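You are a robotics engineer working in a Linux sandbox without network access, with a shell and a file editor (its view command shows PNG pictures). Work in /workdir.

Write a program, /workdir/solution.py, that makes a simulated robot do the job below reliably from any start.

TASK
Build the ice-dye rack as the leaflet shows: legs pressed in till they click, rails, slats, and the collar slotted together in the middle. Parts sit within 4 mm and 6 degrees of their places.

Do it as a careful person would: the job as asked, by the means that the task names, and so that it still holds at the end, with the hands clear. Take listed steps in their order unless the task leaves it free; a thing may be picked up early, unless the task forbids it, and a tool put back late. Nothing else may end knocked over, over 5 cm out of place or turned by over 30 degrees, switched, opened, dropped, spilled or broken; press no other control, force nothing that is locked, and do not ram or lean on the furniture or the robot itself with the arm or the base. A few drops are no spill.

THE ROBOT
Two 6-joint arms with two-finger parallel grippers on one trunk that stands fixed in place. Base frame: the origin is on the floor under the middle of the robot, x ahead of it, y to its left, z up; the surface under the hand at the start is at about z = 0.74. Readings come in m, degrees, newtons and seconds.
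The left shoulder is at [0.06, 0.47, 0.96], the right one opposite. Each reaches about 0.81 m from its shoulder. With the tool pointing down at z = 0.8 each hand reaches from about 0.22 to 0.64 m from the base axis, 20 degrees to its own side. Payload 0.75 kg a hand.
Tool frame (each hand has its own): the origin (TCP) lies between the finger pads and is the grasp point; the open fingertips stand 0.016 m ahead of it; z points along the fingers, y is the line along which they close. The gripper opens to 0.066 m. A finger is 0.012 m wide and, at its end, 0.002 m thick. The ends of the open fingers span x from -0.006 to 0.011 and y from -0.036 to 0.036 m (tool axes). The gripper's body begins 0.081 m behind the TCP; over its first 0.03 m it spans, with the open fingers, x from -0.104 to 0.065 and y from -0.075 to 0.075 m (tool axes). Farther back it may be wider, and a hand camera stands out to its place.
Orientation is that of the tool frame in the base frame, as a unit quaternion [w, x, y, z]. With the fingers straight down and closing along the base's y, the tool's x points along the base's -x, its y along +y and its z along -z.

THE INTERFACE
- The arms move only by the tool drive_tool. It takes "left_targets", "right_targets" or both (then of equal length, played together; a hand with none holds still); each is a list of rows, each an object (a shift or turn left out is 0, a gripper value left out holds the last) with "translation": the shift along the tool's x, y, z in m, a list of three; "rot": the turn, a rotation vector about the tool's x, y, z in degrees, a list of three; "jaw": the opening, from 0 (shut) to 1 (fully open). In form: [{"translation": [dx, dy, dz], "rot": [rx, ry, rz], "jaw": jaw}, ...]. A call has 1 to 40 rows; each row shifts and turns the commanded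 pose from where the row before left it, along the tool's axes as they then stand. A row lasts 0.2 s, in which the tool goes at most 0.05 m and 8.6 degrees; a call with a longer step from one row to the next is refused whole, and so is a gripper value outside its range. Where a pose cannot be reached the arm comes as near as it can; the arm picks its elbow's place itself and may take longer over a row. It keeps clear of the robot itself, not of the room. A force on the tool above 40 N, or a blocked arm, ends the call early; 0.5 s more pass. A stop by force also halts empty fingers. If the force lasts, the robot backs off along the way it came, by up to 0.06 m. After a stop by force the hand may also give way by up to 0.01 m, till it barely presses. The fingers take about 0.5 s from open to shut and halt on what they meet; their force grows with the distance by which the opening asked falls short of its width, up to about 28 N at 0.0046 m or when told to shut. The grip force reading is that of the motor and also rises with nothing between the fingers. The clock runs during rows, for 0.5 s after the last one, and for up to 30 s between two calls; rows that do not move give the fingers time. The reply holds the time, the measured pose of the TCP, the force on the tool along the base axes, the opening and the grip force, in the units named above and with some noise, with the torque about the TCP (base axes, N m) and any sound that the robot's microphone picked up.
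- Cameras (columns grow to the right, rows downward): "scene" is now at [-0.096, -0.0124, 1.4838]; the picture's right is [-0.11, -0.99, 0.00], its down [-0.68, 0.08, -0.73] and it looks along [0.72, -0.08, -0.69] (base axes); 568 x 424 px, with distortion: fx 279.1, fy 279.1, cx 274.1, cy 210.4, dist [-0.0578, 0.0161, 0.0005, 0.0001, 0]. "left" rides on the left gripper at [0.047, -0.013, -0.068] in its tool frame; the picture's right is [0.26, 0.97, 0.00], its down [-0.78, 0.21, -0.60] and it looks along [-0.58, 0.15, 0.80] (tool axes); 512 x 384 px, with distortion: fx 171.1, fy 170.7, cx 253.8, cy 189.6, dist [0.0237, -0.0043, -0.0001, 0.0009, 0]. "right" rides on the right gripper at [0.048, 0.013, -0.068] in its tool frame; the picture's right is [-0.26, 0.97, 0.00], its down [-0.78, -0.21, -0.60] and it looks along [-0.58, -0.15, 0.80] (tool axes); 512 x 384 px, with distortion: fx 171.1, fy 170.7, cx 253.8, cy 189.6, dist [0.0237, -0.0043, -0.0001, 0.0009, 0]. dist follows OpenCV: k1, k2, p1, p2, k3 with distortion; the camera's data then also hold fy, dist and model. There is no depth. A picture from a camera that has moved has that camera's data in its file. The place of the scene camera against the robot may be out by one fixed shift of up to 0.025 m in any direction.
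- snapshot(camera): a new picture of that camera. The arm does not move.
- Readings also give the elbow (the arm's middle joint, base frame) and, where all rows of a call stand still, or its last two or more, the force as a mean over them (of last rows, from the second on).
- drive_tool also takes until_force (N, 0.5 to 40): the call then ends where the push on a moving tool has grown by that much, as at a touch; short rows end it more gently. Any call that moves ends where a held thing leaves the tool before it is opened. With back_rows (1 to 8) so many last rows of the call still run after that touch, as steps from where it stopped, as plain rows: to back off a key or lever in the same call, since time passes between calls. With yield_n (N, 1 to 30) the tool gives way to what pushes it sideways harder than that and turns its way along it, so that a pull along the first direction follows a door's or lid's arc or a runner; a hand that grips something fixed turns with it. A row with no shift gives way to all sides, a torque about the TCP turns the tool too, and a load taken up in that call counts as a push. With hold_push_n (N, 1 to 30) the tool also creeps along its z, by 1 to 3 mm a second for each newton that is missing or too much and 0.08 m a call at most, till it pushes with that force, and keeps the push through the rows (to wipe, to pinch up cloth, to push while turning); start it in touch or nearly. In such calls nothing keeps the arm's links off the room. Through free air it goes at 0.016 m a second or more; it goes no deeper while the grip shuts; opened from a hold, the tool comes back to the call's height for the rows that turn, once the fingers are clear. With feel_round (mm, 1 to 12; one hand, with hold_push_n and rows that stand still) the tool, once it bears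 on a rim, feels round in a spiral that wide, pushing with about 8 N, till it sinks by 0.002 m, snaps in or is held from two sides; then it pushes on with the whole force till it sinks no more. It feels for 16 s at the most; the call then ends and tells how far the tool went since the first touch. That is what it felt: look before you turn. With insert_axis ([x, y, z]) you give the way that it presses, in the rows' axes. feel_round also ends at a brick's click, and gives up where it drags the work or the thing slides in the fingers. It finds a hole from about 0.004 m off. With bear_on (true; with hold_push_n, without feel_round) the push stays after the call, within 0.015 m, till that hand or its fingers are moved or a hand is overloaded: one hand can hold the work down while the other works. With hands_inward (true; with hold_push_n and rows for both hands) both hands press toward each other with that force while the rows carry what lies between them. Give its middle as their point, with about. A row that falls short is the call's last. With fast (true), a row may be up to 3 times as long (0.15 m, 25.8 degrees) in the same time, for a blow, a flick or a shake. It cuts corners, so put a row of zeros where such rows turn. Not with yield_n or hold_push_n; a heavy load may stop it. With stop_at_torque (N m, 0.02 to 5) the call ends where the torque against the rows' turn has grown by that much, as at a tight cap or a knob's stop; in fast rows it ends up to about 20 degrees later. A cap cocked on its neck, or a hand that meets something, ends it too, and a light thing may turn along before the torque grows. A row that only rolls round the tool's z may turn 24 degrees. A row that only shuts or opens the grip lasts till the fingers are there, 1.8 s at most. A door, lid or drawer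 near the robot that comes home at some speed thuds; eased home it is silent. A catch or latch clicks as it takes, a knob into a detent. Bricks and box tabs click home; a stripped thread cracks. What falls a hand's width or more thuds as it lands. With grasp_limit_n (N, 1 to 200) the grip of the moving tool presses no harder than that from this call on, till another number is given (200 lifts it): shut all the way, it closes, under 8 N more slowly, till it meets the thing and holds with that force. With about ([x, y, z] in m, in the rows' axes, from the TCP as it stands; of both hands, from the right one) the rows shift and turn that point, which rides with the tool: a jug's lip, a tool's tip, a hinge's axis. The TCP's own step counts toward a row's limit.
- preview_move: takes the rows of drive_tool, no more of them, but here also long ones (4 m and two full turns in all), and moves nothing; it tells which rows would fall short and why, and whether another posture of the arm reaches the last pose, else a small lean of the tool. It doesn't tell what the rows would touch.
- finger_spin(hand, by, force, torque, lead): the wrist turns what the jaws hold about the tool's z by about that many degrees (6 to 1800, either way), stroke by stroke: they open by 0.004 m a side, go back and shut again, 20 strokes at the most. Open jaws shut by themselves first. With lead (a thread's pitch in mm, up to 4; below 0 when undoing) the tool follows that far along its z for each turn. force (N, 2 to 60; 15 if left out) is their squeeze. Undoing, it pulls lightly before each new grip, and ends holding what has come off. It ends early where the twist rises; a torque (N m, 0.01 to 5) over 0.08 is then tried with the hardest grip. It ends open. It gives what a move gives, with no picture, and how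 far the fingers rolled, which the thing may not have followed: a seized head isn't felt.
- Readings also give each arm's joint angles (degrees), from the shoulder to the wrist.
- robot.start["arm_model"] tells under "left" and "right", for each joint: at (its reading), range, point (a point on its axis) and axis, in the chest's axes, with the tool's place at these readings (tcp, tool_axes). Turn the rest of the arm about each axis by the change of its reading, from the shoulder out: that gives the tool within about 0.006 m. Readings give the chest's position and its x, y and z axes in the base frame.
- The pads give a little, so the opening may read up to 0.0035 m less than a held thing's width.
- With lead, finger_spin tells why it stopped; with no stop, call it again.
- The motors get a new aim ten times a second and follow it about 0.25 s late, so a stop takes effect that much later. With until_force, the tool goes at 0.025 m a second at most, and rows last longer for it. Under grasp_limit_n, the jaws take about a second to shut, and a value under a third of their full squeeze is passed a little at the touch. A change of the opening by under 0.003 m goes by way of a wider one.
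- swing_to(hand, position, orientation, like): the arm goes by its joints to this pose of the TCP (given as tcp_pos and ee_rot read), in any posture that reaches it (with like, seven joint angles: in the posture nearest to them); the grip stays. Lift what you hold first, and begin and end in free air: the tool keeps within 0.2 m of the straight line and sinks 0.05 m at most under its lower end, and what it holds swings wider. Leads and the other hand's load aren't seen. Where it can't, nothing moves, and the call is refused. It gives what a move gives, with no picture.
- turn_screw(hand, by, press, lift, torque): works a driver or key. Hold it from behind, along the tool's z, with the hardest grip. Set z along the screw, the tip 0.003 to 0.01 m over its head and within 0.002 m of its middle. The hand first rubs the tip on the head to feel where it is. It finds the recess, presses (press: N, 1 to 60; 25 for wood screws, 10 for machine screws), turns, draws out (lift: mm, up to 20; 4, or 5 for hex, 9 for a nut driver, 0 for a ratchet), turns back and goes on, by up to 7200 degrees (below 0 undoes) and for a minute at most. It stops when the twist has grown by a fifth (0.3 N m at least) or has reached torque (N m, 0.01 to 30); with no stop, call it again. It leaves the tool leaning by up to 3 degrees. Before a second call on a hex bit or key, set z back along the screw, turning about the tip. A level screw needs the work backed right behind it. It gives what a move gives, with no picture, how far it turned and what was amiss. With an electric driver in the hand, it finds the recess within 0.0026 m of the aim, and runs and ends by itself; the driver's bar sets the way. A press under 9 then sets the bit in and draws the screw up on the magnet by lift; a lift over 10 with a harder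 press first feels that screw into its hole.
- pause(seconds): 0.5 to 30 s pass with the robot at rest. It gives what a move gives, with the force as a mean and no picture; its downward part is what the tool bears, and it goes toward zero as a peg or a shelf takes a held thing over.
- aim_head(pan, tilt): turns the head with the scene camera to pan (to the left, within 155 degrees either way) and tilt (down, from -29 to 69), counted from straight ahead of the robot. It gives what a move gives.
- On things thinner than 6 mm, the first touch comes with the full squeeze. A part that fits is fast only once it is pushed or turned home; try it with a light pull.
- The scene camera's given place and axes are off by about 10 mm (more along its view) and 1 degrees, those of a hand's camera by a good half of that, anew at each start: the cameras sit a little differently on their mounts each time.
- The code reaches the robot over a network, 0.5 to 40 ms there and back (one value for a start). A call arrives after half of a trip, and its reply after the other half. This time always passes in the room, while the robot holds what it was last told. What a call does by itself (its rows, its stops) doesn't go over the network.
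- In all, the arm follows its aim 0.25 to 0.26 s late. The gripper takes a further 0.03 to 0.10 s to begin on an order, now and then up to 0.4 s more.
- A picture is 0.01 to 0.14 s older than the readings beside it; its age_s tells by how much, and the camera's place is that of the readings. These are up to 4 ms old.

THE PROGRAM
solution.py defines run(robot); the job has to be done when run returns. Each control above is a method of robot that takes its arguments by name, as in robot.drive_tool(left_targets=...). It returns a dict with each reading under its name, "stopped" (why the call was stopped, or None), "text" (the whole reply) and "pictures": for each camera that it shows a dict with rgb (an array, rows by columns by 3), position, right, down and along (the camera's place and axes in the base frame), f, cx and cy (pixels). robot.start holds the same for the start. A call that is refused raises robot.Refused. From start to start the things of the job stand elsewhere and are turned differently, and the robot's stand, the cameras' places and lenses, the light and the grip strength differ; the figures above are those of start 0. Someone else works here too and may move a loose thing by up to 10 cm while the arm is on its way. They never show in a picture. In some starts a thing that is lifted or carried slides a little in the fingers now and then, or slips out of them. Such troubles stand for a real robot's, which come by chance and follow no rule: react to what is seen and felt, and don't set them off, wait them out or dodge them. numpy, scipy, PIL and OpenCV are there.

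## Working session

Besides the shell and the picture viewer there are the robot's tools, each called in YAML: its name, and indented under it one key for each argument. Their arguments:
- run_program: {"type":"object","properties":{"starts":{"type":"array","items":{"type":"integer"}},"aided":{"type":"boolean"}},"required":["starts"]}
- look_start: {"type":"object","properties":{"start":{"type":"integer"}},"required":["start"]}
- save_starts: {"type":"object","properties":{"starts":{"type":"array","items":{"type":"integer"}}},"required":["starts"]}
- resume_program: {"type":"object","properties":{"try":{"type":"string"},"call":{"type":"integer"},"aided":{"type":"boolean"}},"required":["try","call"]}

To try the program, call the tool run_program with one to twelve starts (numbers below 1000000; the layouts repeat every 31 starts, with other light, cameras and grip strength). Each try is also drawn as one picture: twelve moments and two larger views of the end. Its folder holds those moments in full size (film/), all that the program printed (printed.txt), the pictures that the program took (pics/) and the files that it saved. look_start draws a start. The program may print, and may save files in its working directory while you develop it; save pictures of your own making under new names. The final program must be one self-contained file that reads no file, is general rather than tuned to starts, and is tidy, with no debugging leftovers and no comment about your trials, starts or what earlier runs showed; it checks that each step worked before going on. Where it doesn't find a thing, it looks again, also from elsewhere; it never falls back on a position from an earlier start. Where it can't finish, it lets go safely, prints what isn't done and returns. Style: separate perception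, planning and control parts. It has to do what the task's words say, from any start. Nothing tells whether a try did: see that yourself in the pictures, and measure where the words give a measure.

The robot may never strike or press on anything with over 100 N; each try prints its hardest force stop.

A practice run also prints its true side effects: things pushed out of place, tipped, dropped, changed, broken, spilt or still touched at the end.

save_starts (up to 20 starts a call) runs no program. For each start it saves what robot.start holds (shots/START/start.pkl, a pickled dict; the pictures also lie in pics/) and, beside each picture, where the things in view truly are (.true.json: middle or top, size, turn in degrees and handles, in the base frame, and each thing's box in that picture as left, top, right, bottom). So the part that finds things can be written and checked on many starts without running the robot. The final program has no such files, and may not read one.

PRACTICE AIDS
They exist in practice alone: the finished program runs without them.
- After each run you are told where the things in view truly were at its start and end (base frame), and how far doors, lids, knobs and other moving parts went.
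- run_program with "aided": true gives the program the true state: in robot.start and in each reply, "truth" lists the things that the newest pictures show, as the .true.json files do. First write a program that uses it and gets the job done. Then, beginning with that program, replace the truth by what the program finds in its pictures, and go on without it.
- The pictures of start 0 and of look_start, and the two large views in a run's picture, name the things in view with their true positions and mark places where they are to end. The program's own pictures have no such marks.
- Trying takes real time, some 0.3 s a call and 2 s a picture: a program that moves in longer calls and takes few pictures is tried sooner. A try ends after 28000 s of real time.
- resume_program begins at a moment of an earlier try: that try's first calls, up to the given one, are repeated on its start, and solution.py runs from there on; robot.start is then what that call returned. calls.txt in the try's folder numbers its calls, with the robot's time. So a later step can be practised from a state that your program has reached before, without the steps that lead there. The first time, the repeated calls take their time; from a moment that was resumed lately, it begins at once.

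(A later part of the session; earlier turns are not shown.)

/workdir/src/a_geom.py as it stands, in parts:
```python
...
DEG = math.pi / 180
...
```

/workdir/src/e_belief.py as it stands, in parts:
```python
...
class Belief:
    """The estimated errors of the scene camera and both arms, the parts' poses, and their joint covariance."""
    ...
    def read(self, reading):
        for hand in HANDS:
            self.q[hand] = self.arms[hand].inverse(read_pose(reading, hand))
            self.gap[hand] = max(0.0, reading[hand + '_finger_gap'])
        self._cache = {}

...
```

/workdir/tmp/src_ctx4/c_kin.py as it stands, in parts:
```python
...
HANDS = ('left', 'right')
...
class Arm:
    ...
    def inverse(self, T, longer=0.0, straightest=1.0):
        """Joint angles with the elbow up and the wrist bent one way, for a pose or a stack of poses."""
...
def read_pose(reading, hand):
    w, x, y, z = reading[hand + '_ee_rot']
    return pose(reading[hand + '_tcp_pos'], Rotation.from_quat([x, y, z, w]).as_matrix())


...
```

```bash
cd /workdir; cat src/j_job.py src/z_debug.py; cat tmp/lk.py
```

```text
# ======================================================================================
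# The job
# ======================================================================================
class Builder:
    """Does one move at a time, each chosen from what is known to be done so far."""
    SURVEY = [(0.34, 0.30, 0.96, 0, 0), (0.50, 0.31, 0.94, 0, 15), (0.44, 0.08, 0.94, 20, 15)]
    TABLE_POINTS = [(0.32, 0.0), (0.33, -0.3), (0.5, -0.5), (0.68, -0.32), (0.5, -0.25), (0.66, 0.0), (0.48, 0.0),
                    (0.33, 0.3), (0.5, 0.25), (0.68, 0.3), (0.5, 0.45)]
    TOLERANCE = {'rail': 2.5, 'slat': 2.8, 'long wall': 2.2, 'short wall': 2.8}
    MOVES, SEARCHES = 90, 3

    def __init__(self, robot):
        self.robot, self.belief = robot, Belief(robot.start)
        self.eyes, self.planner, self.motion = Eyes(robot, self.belief), Planner(self.belief), Motion(robot, self.belief)
        self.skills = Skills(self.belief, self.eyes, self.planner, self.motion)
        self.seats = leaflet_seats(self.belief.pan)
        self.rng = np.random.default_rng(0)
        self.surveyed = self.reviewed = self.pan_goal = None
        self.vain_searches = self.pan_moves = 0

    def build(self):
        for _ in range(self.MOVES):
            try:
                if not self.next_move():
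                    return
            except Stopped:
                with contextlib.suppress(Stopped):
                    self.skills.recover()

    def next_move(self):
        """Does the next thing that is due. Returns False when nothing is left that can be done."""
        belief, seats = self.belief, self.open_seats()
        step = seats[0].step if seats else None
        doubtful = [part for part in belief.parts if part.seat and not self.in_place(part, 0.5)]
        if not self.surveyed:
            self.survey()
        elif belief.held():
            return self.put_down(belief.held())
        elif doubtful:
            self.confirm(doubtful[0], doubtful[0].seat)
        elif belief.board.lost or any(part.lost and part.local is not None for part in belief.parts) or belief.pan.lost:
            return self.search()
        elif self.reviewed != (step,) and step != self.seats[0].step:
            self.review(step)
        elif seats:
            return self.arrange_pan() or self.clear_rack(seats[0]) or self.fill([s for s in seats if s.step == step]) or self.rethink()
        else:
            return False
        return True

    def open_seats(self):
        taken = [part.seat for part in self.belief.parts]
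        return [seat for seat in self.seats if seat not in taken]

    # ---- finding the parts ---------------------------------------------------------
    def survey(self):
        """A look from the head, then closer ones from both hands, which also show how each arm is off."""
        motion, eyes = self.motion, self.eyes
        self.robot.aim_head(pan=0, tilt=50)
        self.skills.park(*HANDS)
        eyes.sweep('scene', COUNTS)
        for place in self.SURVEY:
            for group in [HANDS] if place[1] > 0.2 else [HANDS[:1], HANDS[1:]]:
                goals = {hand: tool_pose(hand, *(place if hand in group else Skills.PARKED)) for hand in HANDS}
                motion.follow({hand: [motion.joints(hand, T)] for hand, T in goals.items()}, FULL_OPENING, rest=2)
                for hand, data in [(hand, eyes.shoot(hand)) for hand in group]:
                    eyes.study(hand, data, self.belief.parts, list(COUNTS)[1:])
        self.surveyed = True
        self.search()

    def search(self):
        """Looks for missing parts where they were last seen, from the head, and then all over the table."""
        belief = self.belief
        last_seen = [belief.pose(part)[:3, 3] for part in belief.parts[1:] if part.lost and part.local is not None]
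        for point in last_seen + [None] + last_seen + [np.array([x, y, BOARD_TOP]) for x, y in self.TABLE_POINTS]:
            if not belief.missing():
                break
            if point is None:
                self.skills.park(*HANDS)
                self.eyes.sweep('scene', belief.missing())
            else:
                views = list(itertools.islice(self.planner.viewpoints(point, 0.24), 3))
                for hand, T in views and [views[self.rng.integers(len(views)) if self.vain_searches else 0]]:
                    self.skills.visit(hand, T)
                    self.eyes.sweep(hand, belief.missing())
        for part in belief.parts[2:]:
            if part.lost:
                belief.forget(part)
        self.vain_searches += bool(belief.missing())
        self.reviewed = None
        return not (belief.pan.lost or belief.board.lost) or self.vain_searches < self.SEARCHES

    def rethink(self):
        """With no move at hand, looks at everything afresh and allows for moving the pan again."""
        self.vain_searches += 1
        if self.vain_searches > self.SEARCHES:
            return False
        for part in self.belief.loose(self.open_seats()[0].kind):
            self.belief.loosen(part, self.belief.wander(part))
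            self.inspect(part)
        self.pan_moves = 0
        return self.search()

    # ---- checking ------------------------------------------------------------------
    def in_place(self, part, grace=0.0, seat=None):
        """Whether a part is believed to sit in its seat. A leg has clicked, which is proof enough."""
        if part.kind == 'leg':
            return True
        shift, turn = self.planner.off_seat(part, seat or part.seat)
        return not part.lost and shift < (self.TOLERANCE[part.kind] + grace) * MM and turn < 3.5 * DEG

    def inspect(self, part):
        """Looks at a part from up to three sides, till it shows well."""
        for hand, T in itertools.islice(self.planner.viewpoints(self.belief.pose(part)[:3, 3], 0.2), 3):
            self.skills.visit(hand, T)
            match = self.eyes.sweep(hand).matches.get(part)
            if match and match.good and match.seen > 0.35:
                return

    def confirm(self, part, seat):
        """Takes a second look at a part that seems to be off its seat, and counts it as loose if it is."""
        self.belief.loosen(part, 0.05 * self.belief.wander(part))
        self.inspect(part)
        if self.in_place(part, seat=seat):
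            part.seat = seat
        else:
            part.seat = None
            self.belief.attach(part, None)

    def review(self, step):
        """Looks the rack over from two sides before the next step is begun."""
        belief = self.belief
        built = [part for part in belief.parts if part.seat]
        for part in built:
            if part.kind != 'leg':
                belief.loosen(part, 0.01 * belief.wander(part))
        top = max(belief.pose(part)[2, 3] for part in built)
        for hand, T in itertools.islice(self.planner.viewpoints(np.r_[belief.pose(belief.pan)[:2, 3], top], 0.21), 2):
            self.skills.visit(hand, T)
            self.eyes.sweep(hand)
        self.reviewed = (step,)

    # ---- building ------------------------------------------------------------------
    def arrange_pan(self):
        """Brings the pan within easy reach, first clearing its way. Returns whether that took a move."""
        belief, planner, pan = self.belief, self.planner, self.belief.pan
        if self.pan_moves == 0:
            self.pan_goal = planner.pan_place(self.open_seats())
        self.pan_moves += 1
        if self.pan_goal is not None and self.pan_moves < 12 and differs(belief.pose(pan), self.pan_goal, 14, 180):
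            lane = np.vstack([apply(T, pan.shape.corners) for T in (belief.pose(pan), self.pan_goal)])
            for part in planner.in_the_way(self.pan_goal):
                if self.move(planner.aside(part, planner.spots(part), belief.pose(part)[:2, 3], [lane])):
                    return True
            plan = planner.direct(pan, planner.spots(pan), Seat('pan', self.pan_goal))
            if plan.pick:
                self.skills.drag_pan(plan)
                self.inspect(pan)
                return True
        self.pan_goal = None
        return False

    def clear_rack(self, seat):
        """Sets aside the topmost thing on the rack that isn't due yet. Returns whether there was one."""
        belief, planner = self.belief, self.planner
        early = [part for part in belief.things() if part.seat and part.seat.step > seat.step]
        early += [part for part in belief.loose() if part.kind != seat.kind and planner.over_pan(part)]
        early.sort(key=lambda part: (-belief.pose(part)[2, 3] - 0.01 * (part.kind == 'short wall')))
        return any(self.move(planner.aside(part, planner.spots(part), belief.pose(part)[:2, 3])) for part in early)

    def fill(self, seats):
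        """Fills one of the seats: with a part that lies on the rack if there is one, else the farthest seat first."""
        belief, planner = self.belief, self.planner
        loose = belief.loose(seats[0].kind)
        for parts, order in (([part for part in loose if planner.over_pan(part)], 1), (loose, -1)):
            if parts:
                middle = np.mean([belief.pose(part)[:3, 3] for part in parts], 0)
                for seat in sorted(seats, key=lambda seat: order * norm(planner.goal(seat)[:3, 3] - middle)):
                    if self.move(planner.choose(parts, seat)):
                        return True
        return False

    def move(self, plan):
        """Carries a plan out as far as it goes. Returns False if there is no plan."""
        if plan.pick:
            self.planner.mishaps[plan.part, plan.pick.grasp] += 0.15
            if self.skills.pick_up(plan.part, plan.pick):
                self.deliver(plan.part, plan.seat)
        return bool(plan.pick)

    def deliver(self, part, seat):
        """Takes the held part to a seat, by way of the other hand if need be, and lets go of it there."""
        skills, misses = self.skills, 0
        for _ in range(7):
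            plan = self.planner.transfer(part, skills.holding(part), seat) if skills.still_held(part) else NO_PLAN
            if not plan.pick or self.belief.pan.lost and seat.base:
                return
            if plan.taker:
                skills.hand_over(part, plan)
                continue
            offset = self.rng.normal(size=6) * (MM, MM, 0, 0, 0, 0.4 * DEG) * (misses > 1)
            if skills.lower(part, plan.place, seat, offset):
                view = skills.release(part, plan.place, seat)
                return self.accept(part, seat, view.matches.get(part)) if seat.base else None
            misses += 1

    def accept(self, part, seat, match):
        """Counts a part that was just let go of as seated, if it is seen to be."""
        belief = self.belief
        if part.kind == 'leg' or (match and match.good and self.in_place(part, seat=seat)):
            part.seat, part.lost = seat, False
        else:
            self.confirm(part, seat)
        if part.seat:
            nearest = min(seat.T @ symmetries(part.kind), key=lambda T: norm(difference(T, part.local)[3:]))
            belief.pin(part, belief.pan, nearest, seat.grip())
            self.reviewed = self.reviewed if self.open_seats() else None

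    def put_down(self, part):
        """Sets a held part down on a free place."""
        near = self.belief.pose(part)[:2, 3]
        plan = self.planner.aside(part, self.skills.holding(part), near)
        if plan.pick:
            self.deliver(part, plan.seat)
        return bool(plan.pick)

    def finish(self):
        """Lets go, takes the hands clear, and says what isn't done."""
        with contextlib.suppress(Stopped):
            self.skills.park(*HANDS)
        undone = collections.Counter(seat.kind for seat in self.open_seats())
        print('Not done: ' + ', '.join(f'{count} x {kind}' for kind, count in undone.items()) if undone else 'The rack is built.')


def run(robot):
    builder = Builder(robot)
    with contextlib.suppress(robot.Refused):
        builder.build()
    builder.finish()


# ---------------- debug layer (never part of the final program) ----------------
import pickle, time, os
np.set_printoptions(precision=1, suppress=True, linewidth=200)
KIND={'drip pan':'pan','notched rail':'rail','rack slat':'slat','rack leg':'leg','long collar wall':'long wall','short collar wall':'short wall'}
class Dbg:
    f=None; n=0; b=None; depth=0; truth=None; calls=[]; t=0
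def say(*a):
    if Dbg.f is None: Dbg.f=open('debug.txt','w',buffering=1)
    print('%6.1f %4.0f'%(Dbg.t,time.process_time()),' '*Dbg.depth,*a,file=Dbg.f)
def name(x):
    if isinstance(x,Part): return '%s%d'%(x.kind[:2],(x.rows.start-66)//6)
    if isinstance(x,Way):
        G=x.grasp.T; return '%s[site %s%s lean %.0f open %.0f c%.1f]'%(x.hand[0],G[:3,3]*1000,'' if x.grasp.start is G else ' askew',math.degrees(math.asin(np.clip(cross(x.grasp.approach,G[:3,2])@G[:3,1],-1,1))),x.opening,x.cost)
    if isinstance(x,Seat): return 'seat(%s %.0f %.0f)'%(x.kind,*(x.T[:2,3]*1000))
    if isinstance(x,Plan): return 'plan c%.1f %s %s%s -> %s %s'%(x.cost,name(x.part),name(x.pick),' HANDOVER' if x.taker else '',name(x.place),name(x.seat))
    if hasattr(x,"matches"): return ""
    if isinstance(x,np.ndarray): return str(x[:3,3]*1000) if x.shape==(4,4) else str(x*1000)
    if isinstance(x,(tuple,list)): return '('+' '.join(map(name,x))+')'
    if isinstance(x,float): return '%.4g'%x
    return '' if callable(x) else str(x)
def traced(cls,fn,quiet=False):
    if not hasattr(cls,fn): return
    orig=getattr(cls,fn)
    def wrapper(self,*a,**k):
        if not quiet: say('>',fn,*[name(x) for x in a])
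        Dbg.depth+=1
        try: r=orig(self,*a,**k)
        finally: Dbg.depth-=1
        if r is not None or quiet: say('<',fn,*([name(x) for x in a] if quiet else []),'=',name(r))
        return r
    setattr(cls,fn,wrapper)
for fn in 'survey search rethink inspect confirm review move deliver put_down finish'.split(): traced(Builder,fn)
for fn in 'recover take hand_over drag_pan lower release'.split(): traced(Skills,fn)
traced(Planner,'pan_place',True)
_accept=Builder.accept
def accept(self,part,seat,match):
    own=difference(self.belief.pose(part),self.belief.pose(seat.base)@seat.T); R=self.belief.pose(seat.base)[:3,:3]
    sh,tn=self.planner.off_seat(part,seat); say('ACCEPT?',name(part),R.T@own[:3]*1000,'%.1f mm %.1f deg'%(sh*1000,tn/DEG)); _accept(self,part,seat,match)
Builder.accept=accept
_descend=Skills.descend
def descend(self,part,seat,tool,height):
    try: _descend(self,part,seat,tool,height)
    finally: say('DESCENDED h %.1f'%(height()*1000),self.motion.sounds)
Skills.descend=descend
_bear=Motion.bear
def bear(self,hand,force,point):
    a=self.belief.pose(hand); _bear(self,hand,force,point); say('bear',force,'moved',difference(self.belief.pose(hand),a)[:3]*1000,'F',np.array(self.reply[hand+'_ft_force']))
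Motion.bear=bear
_finish=Builder.finish
def finish(self):
    _finish(self); dump()
    for p in self.belief.parts:
        if p.seat: say('END',name(p),name(p.seat),(p.local-p.seat.T)[:3,3]*1000)
Builder.finish=finish
traced(Motion,'grip',True)
_init=Builder.__init__
def init(self,robot):
    _init(self,robot); Dbg.b=self; os.makedirs('looks',exist_ok=True)
    pickle.dump({k:v for k,v in robot.start.items()},open('looks/start.pkl','wb'))
Builder.__init__=init
def state(b):
    e,P,parts=b.errors.copy(),b.P.copy(),[dict(vars(p)) for p in b.parts]
    for d in parts:
        d.pop('shape'); d['parent']=b.parts.index(d['parent']) if isinstance(d['parent'],Part) else d['parent']
        d['seat']=d['seat'] and {k:v for k,v in vars(d['seat']).items() if k!='base'}
    return e,P.astype(np.float64),parts,dict(b.q),dict(b.gap),dict(b.seen_at)
_shoot=Eyes.shoot
def shoot(self,camera):
    r=self.robot.snapshot(camera=camera); Dbg.truth=r.get('truth'); return r['pictures'][camera]
Eyes.shoot=shoot
_study=Eyes.study
def study(self,camera,data,parts,search=()):
    b=self.belief; Dbg.n+=1
    ok,png=cv2.imencode('.png',np.asarray(data['rgb'],np.uint8))
    pickle.dump((state(b),camera,dict(data,rgb=png),[b.parts.index(p) for p in parts],list(search),Dbg.truth),open('looks/%03d.pkl'%Dbg.n,'wb'))
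    before={p:inv(b.pose(camera))@b.pose(p) for p in parts if p.local is not None and camera in HANDS}
    v=_study(self,camera,data,parts,search); out=[]
    for p,m in v.matches.items():
        txt='%s:%.2f/%.1f%s'%(name(p),m.score,m.seen,'' if m.good else ' LOST' if p.lost else ' bad')
        if p in before and p in parts[:2]:
            d=difference(inv(b.pose(camera))@b.pose(p),before[p]); txt+=' d%s %s'%(d[:3]*1000,d[3:]/DEG)
        out.append(txt)
    say('look',Dbg.n,camera,' '.join(out))
    return v
Eyes.study=study
_send=Motion.send
def send(self,rows):
    try: _send(self,rows)
    finally:
        rep=self.reply; Dbg.t=rep['t']
        Dbg.calls.append({k:v for k,v in rep.items() if k not in('truth','pictures','text')}|{'aim':dict(self.aim),'goal':dict(self.goal),'rows':{h:len(x) for h,x in rows.items()}})
        if rep['stopped']: say('STOPPED',rep['stopped'])
        if rep.get('heard'): say('SOUND',repr(rep['heard']))
Motion.send=send
_steer=Motion.steer
def steer(self,hand,T,*a,**k):
    r=_steer(self,hand,T,*a,**k); d=difference(self.belief.pose(hand),T)
    say('steer z%.1f err'%(T[2,3]*1000),d[:3]*1000,d[3:]/DEG,'F',np.array(self.reply[hand+'_ft_force'])); return r
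Motion.steer=steer
def dump(): pickle.dump(Dbg.calls,open('calls.pkl','wb'))
# usage: lk.py RUNDIR N [N...]  replays looks and draws overlays.  env: S scale, BOX=x0,y0,x1,y1, PRE=1 (before update), G gamma, RAW=1
exec(open('/workdir/tmp/off.py').read())
def load(run,n):
    start=pickle.load(open(f'/workdir/runs/{run}/looks/start.pkl','rb'))
    st,camera,data,idx,search,truth=pickle.load(open(f'/workdir/runs/{run}/looks/{n:03d}.pkl','rb'))
    b=Belief(start); e,P,parts,q,gap,seen=st
    b.errors,b.P,b.q,b.gap,b.seen_at=e,P,q,gap,seen
    for p,d in zip(b.parts,parts):
        d=dict(d); d['parent']=b.parts[d['parent']] if isinstance(d['parent'],int) else d['parent']
        if d['seat']:
            s=Seat.__new__(Seat); vars(s).update(d['seat']); d['seat']=s
        vars(p).update(d)
    b._cache={}
    data=dict(data,rgb=cv2.imdecode(data['rgb'],1))
    return b,camera,data,[b.parts[i] for i in idx],search,truth
def nm(x): return '%s%d'%(x.kind[:2],(x.rows.start-66)//6)
def replay(run,n):
    b,camera,data,parts,search,truth=load(run,n)
    v=View(b,camera,data)
    if not os.environ.get('PRE'):
        if camera in HANDS: v.align()
        v.track(parts)
        for k in search: v.detect(k)
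    return b,v,truth
if __name__=='__main__' and sys.argv[0].endswith('lk.py'):
    ims=[]; box=os.environ.get('BOX'); box=box and [int(x) for x in box.split(',')]
    for n in map(int,sys.argv[2:]):
        b,v,truth=replay(sys.argv[1],n)
        print(n,v.name,' '.join('%s:%.2f/%.1f%s'%(nm(p),m.score,m.seen,'' if m.good else '!') for p,m in v.matches.items()))
        S=int(os.environ.get('S',2)); G=float(os.environ.get('G',1))
        if os.environ.get('RAW'): ims.append(draw(v.picture,[],flip=v.name!='scene',scale=S,box=box,gamma=G))
        ims.append(overlay(v,S,box,G))
    grid(ims,int(os.environ.get('C',2)))
```

```bash
cd /workdir; cat tmp/off.py; awk '$1>=60 && $1<=135' runs/015_start14/debug.txt | cut -c1-260
```

```text
import os; os.environ['OMP_NUM_THREADS']=os.environ['OPENBLAS_NUM_THREADS']='1'
import resource; resource.setrlimit(resource.RLIMIT_DATA,(1400<<20,1400<<20))
import sys,pickle,json,time,glob
for f in sorted(glob.glob('/workdir/src/[a-w]_*.py')): exec(compile(open(f).read(),f,'exec'))
np.set_printoptions(precision=2,suppress=True,linewidth=200)
KIND={'drip pan':'pan','notched rail':'rail','rack slat':'slat','rack leg':'leg','long collar wall':'long wall','short collar wall':'short wall'}
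def draw(pic,items,flip=True,scale=2,box=None,gamma=1.0):
    im=cv2.resize((255*(pic.rgb/255)**gamma).astype(np.uint8)[:,:,::-1],None,fx=scale,fy=scale,interpolation=cv2.INTER_CUBIC).copy()
    for uv,col in items:
        for u in uv: cv2.circle(im,(int(round((u[0]+0.5)*scale*16-8)),int(round((u[1]+0.5)*scale*16-8))),10,col,-1,cv2.LINE_AA,4)
    if box: im=im[box[1]*scale:box[3]*scale,box[0]*scale:box[2]*scale]
    return im[::-1,::-1].copy() if flip else im
def grid(ims,cols,out='/workdir/tmp/a.png'):
    ims=list(ims); h=max(i.shape[0] for i in ims); w=max(i.shape[1] for i in ims)
    ims=[np.pad(i,((0,h-i.shape[0]),(0,w-i.shape[1]),(0,0))) for i in ims]
    while len(ims)%cols: ims.append(ims[0]*0)
    cv2.imwrite(out,np.vstack([np.hstack(ims[i:i+cols]) for i in range(0,len(ims),cols)]))
def overlay(v,scale=2,box=None,gamma=1.0):
    it=[]
    for p in v.belief.parts:
        if p.local is None: continue
        e=Edges(v.picture,p.shape,v.inward@v.belief.pose(p),v.in_front(p.shape,v.belief.pose(p),v._blockers(p)),v.cover,spacing=3)
        m=v.matches.get(p); it.append((e.uv,(0,0,255) if p.lost else (0,255,0) if m and m.good else (0,255,255) if m else (255,255,0)))
    return draw(v.picture,it,flip=v.name!='scene',scale=scale,box=box,gamma=gamma)
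def compare(b,truth):
    """errors of the belief against truth (mm), and the truth things that are missed"""
    out=[];missed=[];used=set()
    pairs=np.array([b.pose(p)[:3,3]-t['centre'] for t in truth if t['name'] in KIND for p in b.parts if p.kind==KIND[t['name']] and not p.lost] or [np.zeros(3)])
    votes=(np.linalg.norm(pairs[:,None,:2]-pairs[None,:,:2],axis=2)<0.012)*(np.linalg.norm(pairs[:,:2],axis=1)<0.07)[:,None]
    off=pairs[votes[votes.sum(1).argmax()]].mean(0) if votes.any() else np.zeros(3)
    for t in truth:
        if t['name'] not in KIND: continue
        c=[(norm(b.pose(p)[:2,3]-off[:2]-t['centre'][:2]),i,p) for i,p in enumerate(b.parts) if p.kind==KIND[t['name']] and not p.lost and i not in used]
        if not c or min(c)[0]>0.035: missed.append((KIND[t['name']],t['centre'][:2],t['tilt'])); continue
        _,i,p=min(c); used.add(i); T=b.pose(p); tilt=math.degrees(math.acos(np.clip(T[2,2],-1,1)))
        out.append((p,(T[:3,3]-t['centre']-off)*1000,0 if p.kind=='slat' else tilt-t['tilt']))
    false=[(p.kind,b.pose(p)[:3,3].round(3).tolist()) for i,p in enumerate(b.parts) if i and not p.lost and i not in used]
    compare.off=off
    return out,missed,false
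  60.3   22     steer z820.5 err [-1.5 -0.4 -3.8] [-0.1  0.2 -0.1] F [-2.2 -3.6 -0.8]
  61.0   22     steer z820.5 err [-1.4 -0.8 -3.6] [-0.3  0.4  0. ] F [-2.3 -3.9  0.1]
  61.8   22     steer z820.5 err [-0.8 -0.9 -3.3] [-0.3  0.2  0.2] F [1.9 3.9 0. ]
  62.5   22     steer z820.5 err [-0.8 -0.9 -3.3] [-0.1  0.2  0.2] F [-0.8 -1.4 -0.8]
  63.2   22     steer z817.5 err [-0.8 -1.  -0.3] [-0.3  0.2  0.3] F [-1.3 -2.1 -0.1]
  64.0   22     steer z814.5 err [-0.7 -0.9  2.8] [-0.3  0.1  0.1] F [-2.6 -5.   0.9]
  66.2   22     bear 4 moved [-0.5 -1.5 -9.1] F [0.7 1.1 2.3]
  67.1   22     SOUND 'snap'
  67.1   22     bear 7 moved [-1.2 -1.5 -2.3] F [1.  1.9 3.6]
  67.1   22     DESCENDED h 0.7 ['snap']
  67.1   22    < lower = True
  67.1   22    > release le18 r[site [-0.3 -0.5 14. ] lean -15 open 40 c0.0] seat(leg 105 -68)
  68.8   22     < grip right 40 = 39.6
  71.3   22     look 14 right pa1:0.83/0.3 d[ 1.3  0.  -0.3] [-0.1 -0.  -0.4] le18:0.67/0.7 d[0.6 0.1 0. ] [-0.3 -0.4 -0.3] ra2:0.87/1.0 sl14:0.97/1.0 sl12:0.97/1.0
  71.3   22    < release = 
  71.3   22    ACCEPT? le18 [-0.1 -0.2  0.1] 0.3 mm 0.3 deg
  71.3   22  < move = True
  71.3   22  > move plan c0.3 le17 r[site [-1.1  0.  13.9] lean -30 open 40 c0.0] -> r[site [-1.1  0.  13.9] lean -30 open 40 c0.0] seat(leg -105 -68)
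  71.3   22   > take le17 r[site [-1.1  0.  13.9] lean -30 open 40 c0.0]
  75.6   23    look 15 right le17:0.84/1.0 d[ 0.6 -0.5 -0.1] [ 0.1  0.1 -0.1] pa1:0.53/0.2 d[ 0.8 -0.3  0.5] [ 0.1  0.1 -0. ] lo4:0.97/0.6 sh8:0.86/0.2 le20:0.73/0.1
  77.3   23    look 16 right le17:0.87/1.0 d[0.1 0.1 0.1] [-0. -0.  0.] pa1:0.50/0.1 bad d[-0.4  0.1 -0.8] [-0.1 -0.1  0.1] lo4:0.95/0.5 sh8:0.92/0.2
  78.1   23    steer z805.6 err [-0.5  0.7 -1.2] [ 0.6  0.3 -0.2] F [ 1.7 -0.4  2.4]
  78.9   23    steer z796.6 err [-0.3 -0.5 -0. ] [ 0.1  0.2 -0.2] F [ 1.7 -1.4  1.6]
  79.8   23    < grip right 0 = 16.7
  79.8   23   < take = True
  81.3   23   > deliver le17 seat(leg -105 -68)
  81.3   23    > lower le17 r[site [-0.  -1.3 15.3] lean -30 open 40 c0.0] seat(leg -105 -68) [ 0.  0. -0. -0. -0.  0.]
  84.9   23     look 17 right pa1:0.90/0.5 d[-0.2 -0.7  0.3] [ 0.1 -0.1 -0.1] le17:0.86/0.7 d[ 0.  -0.   0.2] [ 0.1 -1.  -0.1] sh7:0.74/0.2
  86.8   23     steer z827.2 err [ 1.4  2.  -0.5] [-0.2 -0.2 -0. ] F [0.7 0.4 2.3]
  86.8   23     look 18 right pa1:0.81/0.6 d[ 0.   0.  -0.1] [-0.  0.  0.] sh7:0.65/0.1 sl14:0.98/0.8
  87.6   23     steer z823.2 err [ 0.2  1.2 -0.5] [-0.2 -0.2 -0. ] F [1.9 2.4 2.2]
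  88.4   23     steer z822.2 err [-1.3  0.3 -3.5] [ 0.1 -0.   0.1] F [3.2 2.4 1.6]
  89.1   23     steer z822.2 err [-1.2  0.1 -3.7] [ 0.1 -0.   0.1] F [-0.7 -0.7  1.5]
  89.8   23     steer z822.2 err [-1.1 -0.4 -3.9] [-0.1  0.2  0.1] F [-1.7 -0.5 -0.1]
  90.5   23     steer z822.2 err [-1.2 -0.9 -3.9] [-0.2  0.3  0.1] F [-4.2 -3.3 -1.3]
  91.3   23     steer z822.2 err [-1.3 -1.  -3.7] [-0.2  0.4  0.1] F [-2.4 -2.1 -0.4]
  92.0   23     steer z822.2 err [-0.9 -1.7 -3.4] [-0.4  0.3 -0.4] F [-3.2 -3.3  0.1]
  92.7   23     steer z819.2 err [ 0.  -1.1 -0.2] [-0.3  0.2 -0.2] F [ 0.9  1.8 -0.1]
  93.5   23     steer z816.2 err [ 0.9 -0.4  3.7] [ 0.  -0.2 -0.3] F [3.4 3.9 0.1]
  94.4   23     bear 4 moved [-2.  -0.9 -2.2] F [-2.3 -0.3  2.4]
  94.4   23     DESCENDED h 11.9 []
  96.3   23    < lower = False
  96.3   23    > lower le17 r[site [ 0.  -1.1 15.5] lean -29 open 40 c0.0] seat(leg -105 -68) [-0. -0. -0. -0. -0. -0.]
  97.9   23     look 19 right pa1:0.91/0.5 d[0.2 0.4 0.1] [-0.1 -0.   0.1] le17:0.79/0.7 d[ 0.3  0.1 -0.6] [ 0.  -0.2 -0. ] sh7:0.84/0.2
  99.8   23     steer z826.9 err [ 0.3 -0.7 -1.3] [-0.4  0.1 -0.3] F [1.1 2.  2.7]
  99.8   23     look 20 right pa1:0.78/0.6 d[ 0.1 -0.1 -0.2] [0. 0. 0.] sh7:0.69/0.1 sl14:0.98/0.8
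 100.6   23     steer z822.9 err [-0.2 -0.8 -0.8] [-0.3  0.2 -0.1] F [1.7 1.7 1.9]
 101.4   23     steer z821.9 err [-1.7 -0.1 -3.4] [-0.1  0.3  0.3] F [0.9 0.9 2.3]
 102.1   23     steer z821.9 err [-1.7 -0.2 -3.5] [-0.1  0.3  0.3] F [-3.  -3.1  1.3]
 102.8   23     steer z821.9 err [-1.  -0.4 -3.7] [0.1 0.1 0. ] F [0.8 0.3 0.7]
 103.6   23     steer z821.9 err [-1.  -0.5 -3.9] [-0.1  0.2  0. ] F [-1.5 -1.9  0.1]
 104.3   23     steer z821.9 err [-1.1 -0.7 -4. ] [-0.1  0.3  0. ] F [-3.8 -4.3  0.6]
 105.0   23     steer z821.9 err [-1.6 -0.9 -2.9] [-0.3  0.5  0. ] F [-6.6 -5.9 -0.3]
 105.7   23     steer z818.9 err [-1.5 -0.8  0.3] [-0.3  0.5  0. ] F [-4.2 -3.6  0.6]
 106.5   23     steer z815.9 err [0.8 0.  4.6] [ 0.1 -0.1 -0.2] F [-2.5 -2.3  1.4]
 107.4   23     bear 4 moved [-1.3 -0.7 -4. ] F [1.  1.1 2.3]
 107.4   23     DESCENDED h 10.9 []
 109.0   23    < lower = False
 109.0   23    > lower le17 r[site [ 0.1 -0.5 15.2] lean -29 open 40 c0.0] seat(leg -105 -68) [ 0.4  1.  -0.   0.  -0.   2.5]
 110.6   23     look 21 right pa1:0.89/0.5 d[ 0.8 -0.2 -0.3] [0. 0. 0.] le17:0.82/0.7 d[-0.2 -0.   0.5] [-0.   0.2  0. ] sh7:0.81/0.2
 112.6   23     steer z827.2 err [-3.6 -2.  -6.5] [-0.4  0.8 -0.1] F [-3.9 -4.1  1.5]
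 112.6   23     look 22 right pa1:0.72/0.6 d[ 0.  -0.1 -0.1] [-0.1 -0.1  0. ] sh7:0.80/0.1 sl14:0.98/0.7
 113.3   23     steer z823.2 err [-2.2 -1.7 -4.9] [-0.6  0.4 -0. ] F [-7.2 -8.   2.1]
 114.1   23     steer z822.2 err [-1.5 -0.2 -3.2] [-0.2  0.4  0.1] F [-7.7 -8.3  0.7]
 114.8   23     steer z822.2 err [-0.1  0.2 -2.2] [-0.3  0.1  0.2] F [-1.2  0.1  0.8]
 115.5   23     steer z822.2 err [ 0.4  1.  -1.6] [0.1 0.  0.3] F [-0.9  0.2  2. ]
 116.3   23     steer z822.2 err [ 0.7  0.6 -1.7] [ 0.1  0.  -0. ] F [-2.5 -2.6  0.4]
 117.0   23     steer z819.2 err [0.9 0.5 1.2] [ 0.1  0.  -0. ] F [-1.3 -2.6  0.9]
 117.7   23     steer z816.2 err [1.5 1.1 3.7] [ 0.3 -0.3  0. ] F [3.1 3.4 1.9]
 118.6   23     bear 4 moved [-0.2 -0.5 -1. ] F [3.3 4.3 7.5]
 118.6   23     DESCENDED h 13.0 []
 120.3   23    < lower = False
 120.3   23    > lower le17 r[site [ 0.1 -1.  15.5] lean -29 open 40 c0.0] seat(leg -105 -68) [ 0.9  0.1 -0.  -0.  -0.   1.5]
 121.8   24     look 23 right pa1:0.89/0.5 d[ 0.5 -0.  -0.1] [0. 0. 0.] le17:0.83/0.7 d[ 0.1  0.  -0.4] [ 0.  -0.1 -0. ] sh7:0.79/0.2
 123.8   24     steer z826.9 err [-1.1 -1.3 -3.4] [-0.5  0.1 -0.1] F [0.7 0.8 1.5]
 123.8   24     look 24 right pa1:0.74/0.6 d[ 0.1 -0.  -0.1] [-0.  0. -0.] sh7:0.76/0.2 sl14:0.98/0.7
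 124.6   24     steer z822.9 err [-1.2 -0.2 -1.8] [-0.2  0.2 -0.1] F [-1.   0.1  1.4]
 125.3   24     steer z821.9 err [-1.1 -0.8 -2.6] [-0.3  0.4  0. ] F [-3.3 -2.5  1.7]
 126.1   24     steer z821.9 err [-1.1 -0.8 -3.4] [-0.3  0.3  0.1] F [-2.2 -1.4  2. ]
 126.8   24     steer z821.9 err [-0.9 -0.7 -3.4] [-0.3  0.3  0.1] F [-6.3 -5.   1.2]
 127.5   24     steer z821.9 err [-1.  -0.4 -3.3] [-0.   0.5  0.2] F [-6.9 -6.4  1.2]
 128.2   24     steer z821.9 err [ 0.3 -1.4 -3.1] [-0.2  0.3 -0.1] F [-3.  -3.4  0.6]
 129.0   24     steer z821.9 err [ 0.6 -0.7 -2.6] [-0.   0.1 -0.1] F [-0.5 -1.2 -0.3]
 129.7   24     steer z818.9 err [ 1.2 -0.2  0.7] [ 0.  -0.1 -0.1] F [-2.1 -1.9  0.5]
 130.4   24     steer z815.9 err [2.4 0.5 4.4] [ 0.3 -0.4 -0.2] F [2.  1.7 1.9]
 131.3   24     bear 4 moved [-0.4 -0.6 -1.5] F [ 6.1  4.6 10.1]
 131.3   24     DESCENDED h 13.2 []
 133.0   24    < lower = False
 133.0   24    > lower le17 r[site [ 0.1 -0.7 15.3] lean -29 open 40 c0.0] seat(leg -105 -68) [-1.  -0.2 -0.   0.   0.   2.5]
 134.5   24     look 25 right pa1:0.90/0.5 d[ 0.  -0.1  0.2] [ 0. -0.  0.] le17:0.82/0.7 d[ 0.  0. -0.] [ 0.1 -0.3 -0. ] sh7:0.81/0.2
```

```bash
cd /workdir; ls runs/015_start14 runs/015_start14/looks | head -20; cat > tmp/c1.py <<'EOF'
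exec(open('/workdir/tmp/off.py').read())
for run in sys.argv[1:]:
    start=pickle.load(open(f'/workdir/runs/{run}/looks/start.pkl','rb')); b=Belief(start)
    calls=pickle.load(open(f'/workdir/runs/{run}/calls.pkl','rb'))
    for hand in HANDS:
        arm=b.arms[hand]
        q=np.array([arm.inverse(read_pose(c,hand)) for c in calls])/DEG
        cmd=np.array([arm.inverse(c['aim'][hand]) for c in calls])/DEG
        load=np.array([arm.load(x*DEG) for x in q])
        act=np.array([hand in c['rows'] for c in calls]); z=np.array([c[hand+'_tcp_pos'][2] for c in calls])
        dq=np.diff(q,axis=0,prepend=q[:1]); lag=cmd-q; dc=np.diff(cmd,axis=0,prepend=cmd[:1])
        print(run,hand,act.sum())
        for j in range(6):
            s=''
            for lo,hi in ((-99,-3),(-3,-0.8),(-0.8,-0.15),(-0.15,0.15),(0.15,0.8),(0.8,3),(3,99)):
                m=act&(dq[:,j]>lo)&(dq[:,j]<=hi)
                s+='  [%4d %5.2f %5.2f %5.2f]'%(m.sum(),*np.percentile(lag[m,j],[10,50,90])) if m.sum()>3 else ' '*26
            print(j,s)
EOF
timeout 300 python3 tmp/c1.py 015_start14 015_start9 015_start12
```

```text
runs/015_start14:
calls.pkl
calls.txt
debug.txt
film
film.png
looks
pics
printed.txt
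solution.py

runs/015_start14/looks:
001.pkl
002.pkl
003.pkl
004.pkl
005.pkl
006.pkl
007.pkl
008.pkl
015_start14 left 200
0   [  16 -0.29 -0.05  0.04]                            [   5 -0.03  0.08  0.22]  [ 153 -0.06  0.12  0.35]  [  10  0.06  0.19  0.39]                            [  11 -0.41 -0.20  0.28]
1   [  24 -2.21 -1.48 -1.02]  [  12 -2.22 -1.75  0.37]  [   4 -1.98 -0.75  0.81]  [  85 -0.72 -0.04  0.68]  [  33  0.14  0.49  0.88]  [  20  0.30  0.59  0.80]  [  22  0.32  0.54  0.87]
2   [  18 -0.87 -0.42 -0.07]  [   9 -0.66 -0.38  0.09]  [  23 -0.42  0.23  0.50]  [  77 -0.15  0.24  0.83]  [  38  0.13  0.60  0.99]  [  13  0.18  0.64  0.87]  [  22 -0.09  0.28  0.64]
3   [  18 -0.39 -0.02  0.85]  [   7 -0.66 -0.11  0.83]  [  44 -0.31  0.14  1.05]  [  60 -0.26  0.05  0.97]  [  31 -0.06  0.39  1.05]  [  18  0.03  0.32  0.99]  [  21  0.26  1.01  1.42]
4   [  24 -0.54 -0.21  0.21]  [  20 -0.58 -0.18  0.25]  [  57 -0.79 -0.48 -0.00]  [  42 -0.64 -0.17  0.11]  [  18 -0.47 -0.19  0.74]  [   8 -0.01  0.19  0.84]  [  31 -0.07  0.29  0.69]
5   [  24 -1.05 -0.59 -0.11]  [  20 -0.63 -0.42 -0.00]  [  27 -0.82 -0.29  0.33]  [  52 -0.32  0.00  0.34]  [  45 -0.37 -0.02  0.64]  [   5 -0.85 -0.26  0.25]  [  20 -0.66  0.10  0.28]
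015_start14 right 334
0   [  21 -0.31 -0.14  0.11]  [   8 -0.36 -0.28 -0.19]  [  20 -0.46 -0.28 -0.14]  [ 251 -0.21 -0.03  0.10]  [  10 -0.07  0.13  0.19]  [   5 -0.05  0.05  0.21]  [  19  0.01  0.11  0.23]
1   [  44 -2.16 -1.79 -0.78]  [  17 -2.27 -1.74  0.77]                            [ 137 -0.64 -0.05  0.58]  [  67  0.26  0.53  0.78]  [  30  0.27  0.57  0.87]  [  36  0.14  0.54  0.85]
2   [  34 -1.03 -0.56 -0.02]  [  20 -0.93 -0.40  0.06]  [  22 -0.63 -0.26  0.30]  [ 141 -0.15  0.17  0.61]  [  56  0.12  0.39  0.76]  [  27  0.16  0.46  0.84]  [  34  0.06  0.33  0.78]
3   [  30 -0.43  0.04  0.20]  [   8 -0.16  0.23  0.31]  [  58 -0.20  0.23  0.60]  [ 138 -0.07  0.18  0.60]  [  55 -0.22  0.35  0.75]  [  18 -0.51  0.01  0.82]  [  27 -0.25  0.42  0.79]
4   [  50 -0.55 -0.26  0.06]  [  35 -0.87 -0.42  0.06]  [  70 -0.70 -0.29  0.03]  [  92 -0.72 -0.17  0.08]  [  33 -0.37 -0.03  0.27]  [  10 -0.26 -0.06  0.25]  [  44 -0.17  0.18  0.47]
5   [  31 -0.68 -0.36  0.10]  [  23 -0.67 -0.26  0.31]  [  53 -0.65 -0.20  0.19]  [ 142 -0.53 -0.09  0.20]  [  37 -0.56 -0.14  0.19]  [  11 -0.43 -0.05  0.14]  [  32 -0.08  0.24  0.53]
015_start9 left 99
0   [  10 -0.23 -0.08  0.04]                            [   6 -0.10  0.13  0.23]  [  67 -0.24 -0.04  0.29]                                                      [  10  0.19  0.40  0.53]
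1   [  16 -2.76 -1.62 -0.11]  [   4 -2.72 -1.97 -0.31]                            [  44 -1.62 -0.57 -0.04]  [  14 -0.27  0.00  0.32]  [   5 -0.08  0.25  0.43]  [  15 -0.16  0.18  0.33]
2   [  15 -0.98 -0.43 -0.02]  [   5 -1.12 -0.06  0.12]  [  16 -0.48 -0.18  0.13]  [  33 -0.37  0.04  0.44]  [  13 -0.21  0.21  0.72]  [   6  0.01  0.45  0.65]  [  11 -0.20  0.30  0.53]
3   [  12 -1.06 -0.82 -0.46]  [   4 -0.83 -0.41  0.01]  [  17 -0.88 -0.57 -0.16]  [  21 -1.14 -0.82 -0.27]  [  17 -0.78 -0.37  0.23]  [  11 -0.60 -0.34  0.32]  [  17 -0.66 -0.28  0.07]
4   [  13 -0.64 -0.48 -0.14]  [   7 -0.84 -0.52 -0.29]  [  18 -0.70 -0.31 -0.13]  [  24 -0.62 -0.22  0.21]  [  14 -0.65 -0.27  0.02]                            [  22 -0.40  0.14  0.55]
5   [  19 -0.48 -0.05  0.26]  [   9 -0.95 -0.28  0.29]  [  12 -0.52  0.24  0.41]  [  22 -0.30  0.37  0.48]  [  15 -0.30  0.10  0.44]                            [  12  0.17  0.41  0.68]
015_start9 right 1564
0   [  58 -0.58 -0.40 -0.16]  [  11 -0.57 -0.46 -0.36]  [  85 -0.65 -0.48 -0.15]  [1224 -0.53 -0.21  0.04]  [ 109 -0.36 -0.19  0.13]  [  21 -0.27 -0.13  0.15]  [  56 -0.27 -0.11  0.10]
1   [ 115 -2.65 -1.66  0.33]  [  66 -2.20 -1.78  0.12]  [  77 -2.67 -1.80 -0.01]  [ 928 -1.02 -0.31  0.46]  [ 170 -0.16  0.26  0.65]  [ 107 -0.13  0.42  0.69]  [ 101 -0.18  0.42  0.79]
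2   [ 141 -1.69 -0.95  0.35]  [  94 -1.46 -0.02  0.55]  [  98 -1.09 -0.04  0.66]  [ 594 -0.82  0.22  1.23]  [ 411 -0.70  0.12  1.35]  [  93 -0.67  0.48  1.22]  [ 133 -0.49  0.10  1.22]
3   [  68 -0.38 -0.02  0.26]  [  59 -0.59 -0.03  0.39]  [ 231 -0.24  0.16  0.58]  [ 834 -0.12  0.18  0.53]  [ 241 -0.03  0.32  0.61]  [  56  0.03  0.33  0.88]  [  75 -0.06  0.37  0.65]
4   [ 189 -0.95 -0.18  0.35]  [ 180 -1.02 -0.36  0.34]  [ 409 -0.96 -0.06  0.46]  [ 422 -0.75 -0.10  0.57]  [ 134 -0.61 -0.14  0.57]  [  36 -0.72 -0.31  0.53]  [ 194 -0.41  0.33  0.84]
5   [  78 -0.63 -0.12  0.34]  [  91 -0.57 -0.15  0.20]  [ 171 -0.64 -0.10  0.31]  [ 769 -0.43  0.03  0.46]  [ 264 -0.40  0.05  0.50]  [  92 -0.20  0.23  0.69]  [  76 -0.12  0.33  0.68]
015_start12 left 577
0   [  38 -0.24 -0.01  0.15]  [   9 -0.22 -0.04  0.07]  [  21 -0.18 -0.04  0.19]  [ 450 -0.11  0.05  0.31]  [  13 -0.01  0.15  0.38]  [   8  0.23  0.39  0.45]  [  38 -0.39  0.03  0.36]
1   [  63 -2.03 -1.21  0.38]  [  30 -2.38 -1.90 -0.53]  [  29 -2.39 -1.08  0.94]  [ 265 -1.06  0.06  0.77]  [  95  0.03  0.43  0.69]  [  39  0.11  0.51  0.86]  [  56  0.16  0.46  0.81]
2   [  76 -1.03 -0.18  0.40]  [  27 -0.79 -0.31  0.70]  [  55 -0.27  0.33  1.03]  [ 165  0.00  0.35  0.98]  [ 138  0.02  0.52  0.97]  [  50  0.25  0.70  1.16]  [  66  0.01  0.42  0.91]
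3   [  30 -0.44 -0.02  0.72]  [  42 -0.58 -0.12  0.70]  [  83 -0.75 -0.16  0.66]  [ 231 -0.38 -0.01  0.27]  [ 101 -0.39  0.00  0.55]  [  50 -0.18  0.15  0.74]  [  39 -0.07  0.29  1.08]
4   [  73 -0.65 -0.26  0.05]  [  74 -0.70 -0.30  0.06]  [ 161 -0.71 -0.20  0.16]  [ 119 -0.69 -0.18  0.20]  [  43 -0.48 -0.25  0.12]  [  14 -0.39 -0.06  0.18]  [  93 -0.35  0.19  0.70]
5   [  51 -0.98 -0.20  0.03]  [  56 -0.72 -0.24  0.20]  [ 129 -0.43 -0.08  0.24]  [ 182 -0.32 -0.06  0.13]  [  57 -0.38 -0.01  0.42]  [  42 -0.39  0.01  0.35]  [  47 -0.63 -0.12  0.31]
015_start12 right 1030
0   [  60 -0.45 -0.21  0.14]  [  17 -0.48 -0.29 -0.18]  [  44 -0.40 -0.26 -0.07]  [ 782 -0.29 -0.08  0.13]  [  49 -0.18 -0.03  0.18]  [  20 -0.10  0.05  0.14]  [  58 -0.15  0.03  0.22]
1   [ 106 -2.24 -1.73 -0.79]  [  46 -2.55 -1.93  0.35]  [  45 -2.46 -1.82  0.68]  [ 523 -0.81 -0.17  0.85]  [ 140 -0.05  0.28  0.64]  [  79 -0.13  0.25  0.65]  [  91 -0.04  0.29  0.63]
2   [ 115 -1.02 -0.15  0.57]  [  58 -0.64 -0.09  0.40]  [  70 -0.35  0.26  0.75]  [ 398 -0.10  0.42  0.96]  [ 208  0.03  0.58  1.14]  [  76  0.13  0.62  1.22]  [ 105 -0.13  0.45  0.93]
3   [  44 -0.45 -0.02  0.26]  [  43 -0.35  0.10  0.37]  [ 181 -0.37  0.16  0.42]  [ 501 -0.20  0.22  0.63]  [ 170 -0.40  0.33  0.66]  [  48 -0.43  0.27  0.48]  [  40 -0.34  0.27  0.61]
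4   [ 141 -0.81 -0.23  0.51]  [ 115 -0.89 -0.36  0.25]  [ 256 -0.81 -0.28  0.31]  [ 272 -0.60 -0.03  0.63]  [  77 -0.55 -0.09  0.71]  [  27 -0.39  0.25  0.52]  [ 142 -0.36  0.30  1.02]
5   [  64 -0.39 -0.16  0.40]  [  52 -0.58 -0.15  0.23]  [ 122 -0.48 -0.11  0.31]  [ 501 -0.35  0.05  0.45]  [ 161 -0.25  0.04  0.47]  [  51 -0.11  0.16  0.50]  [  60 -0.13  0.25  0.57]
```

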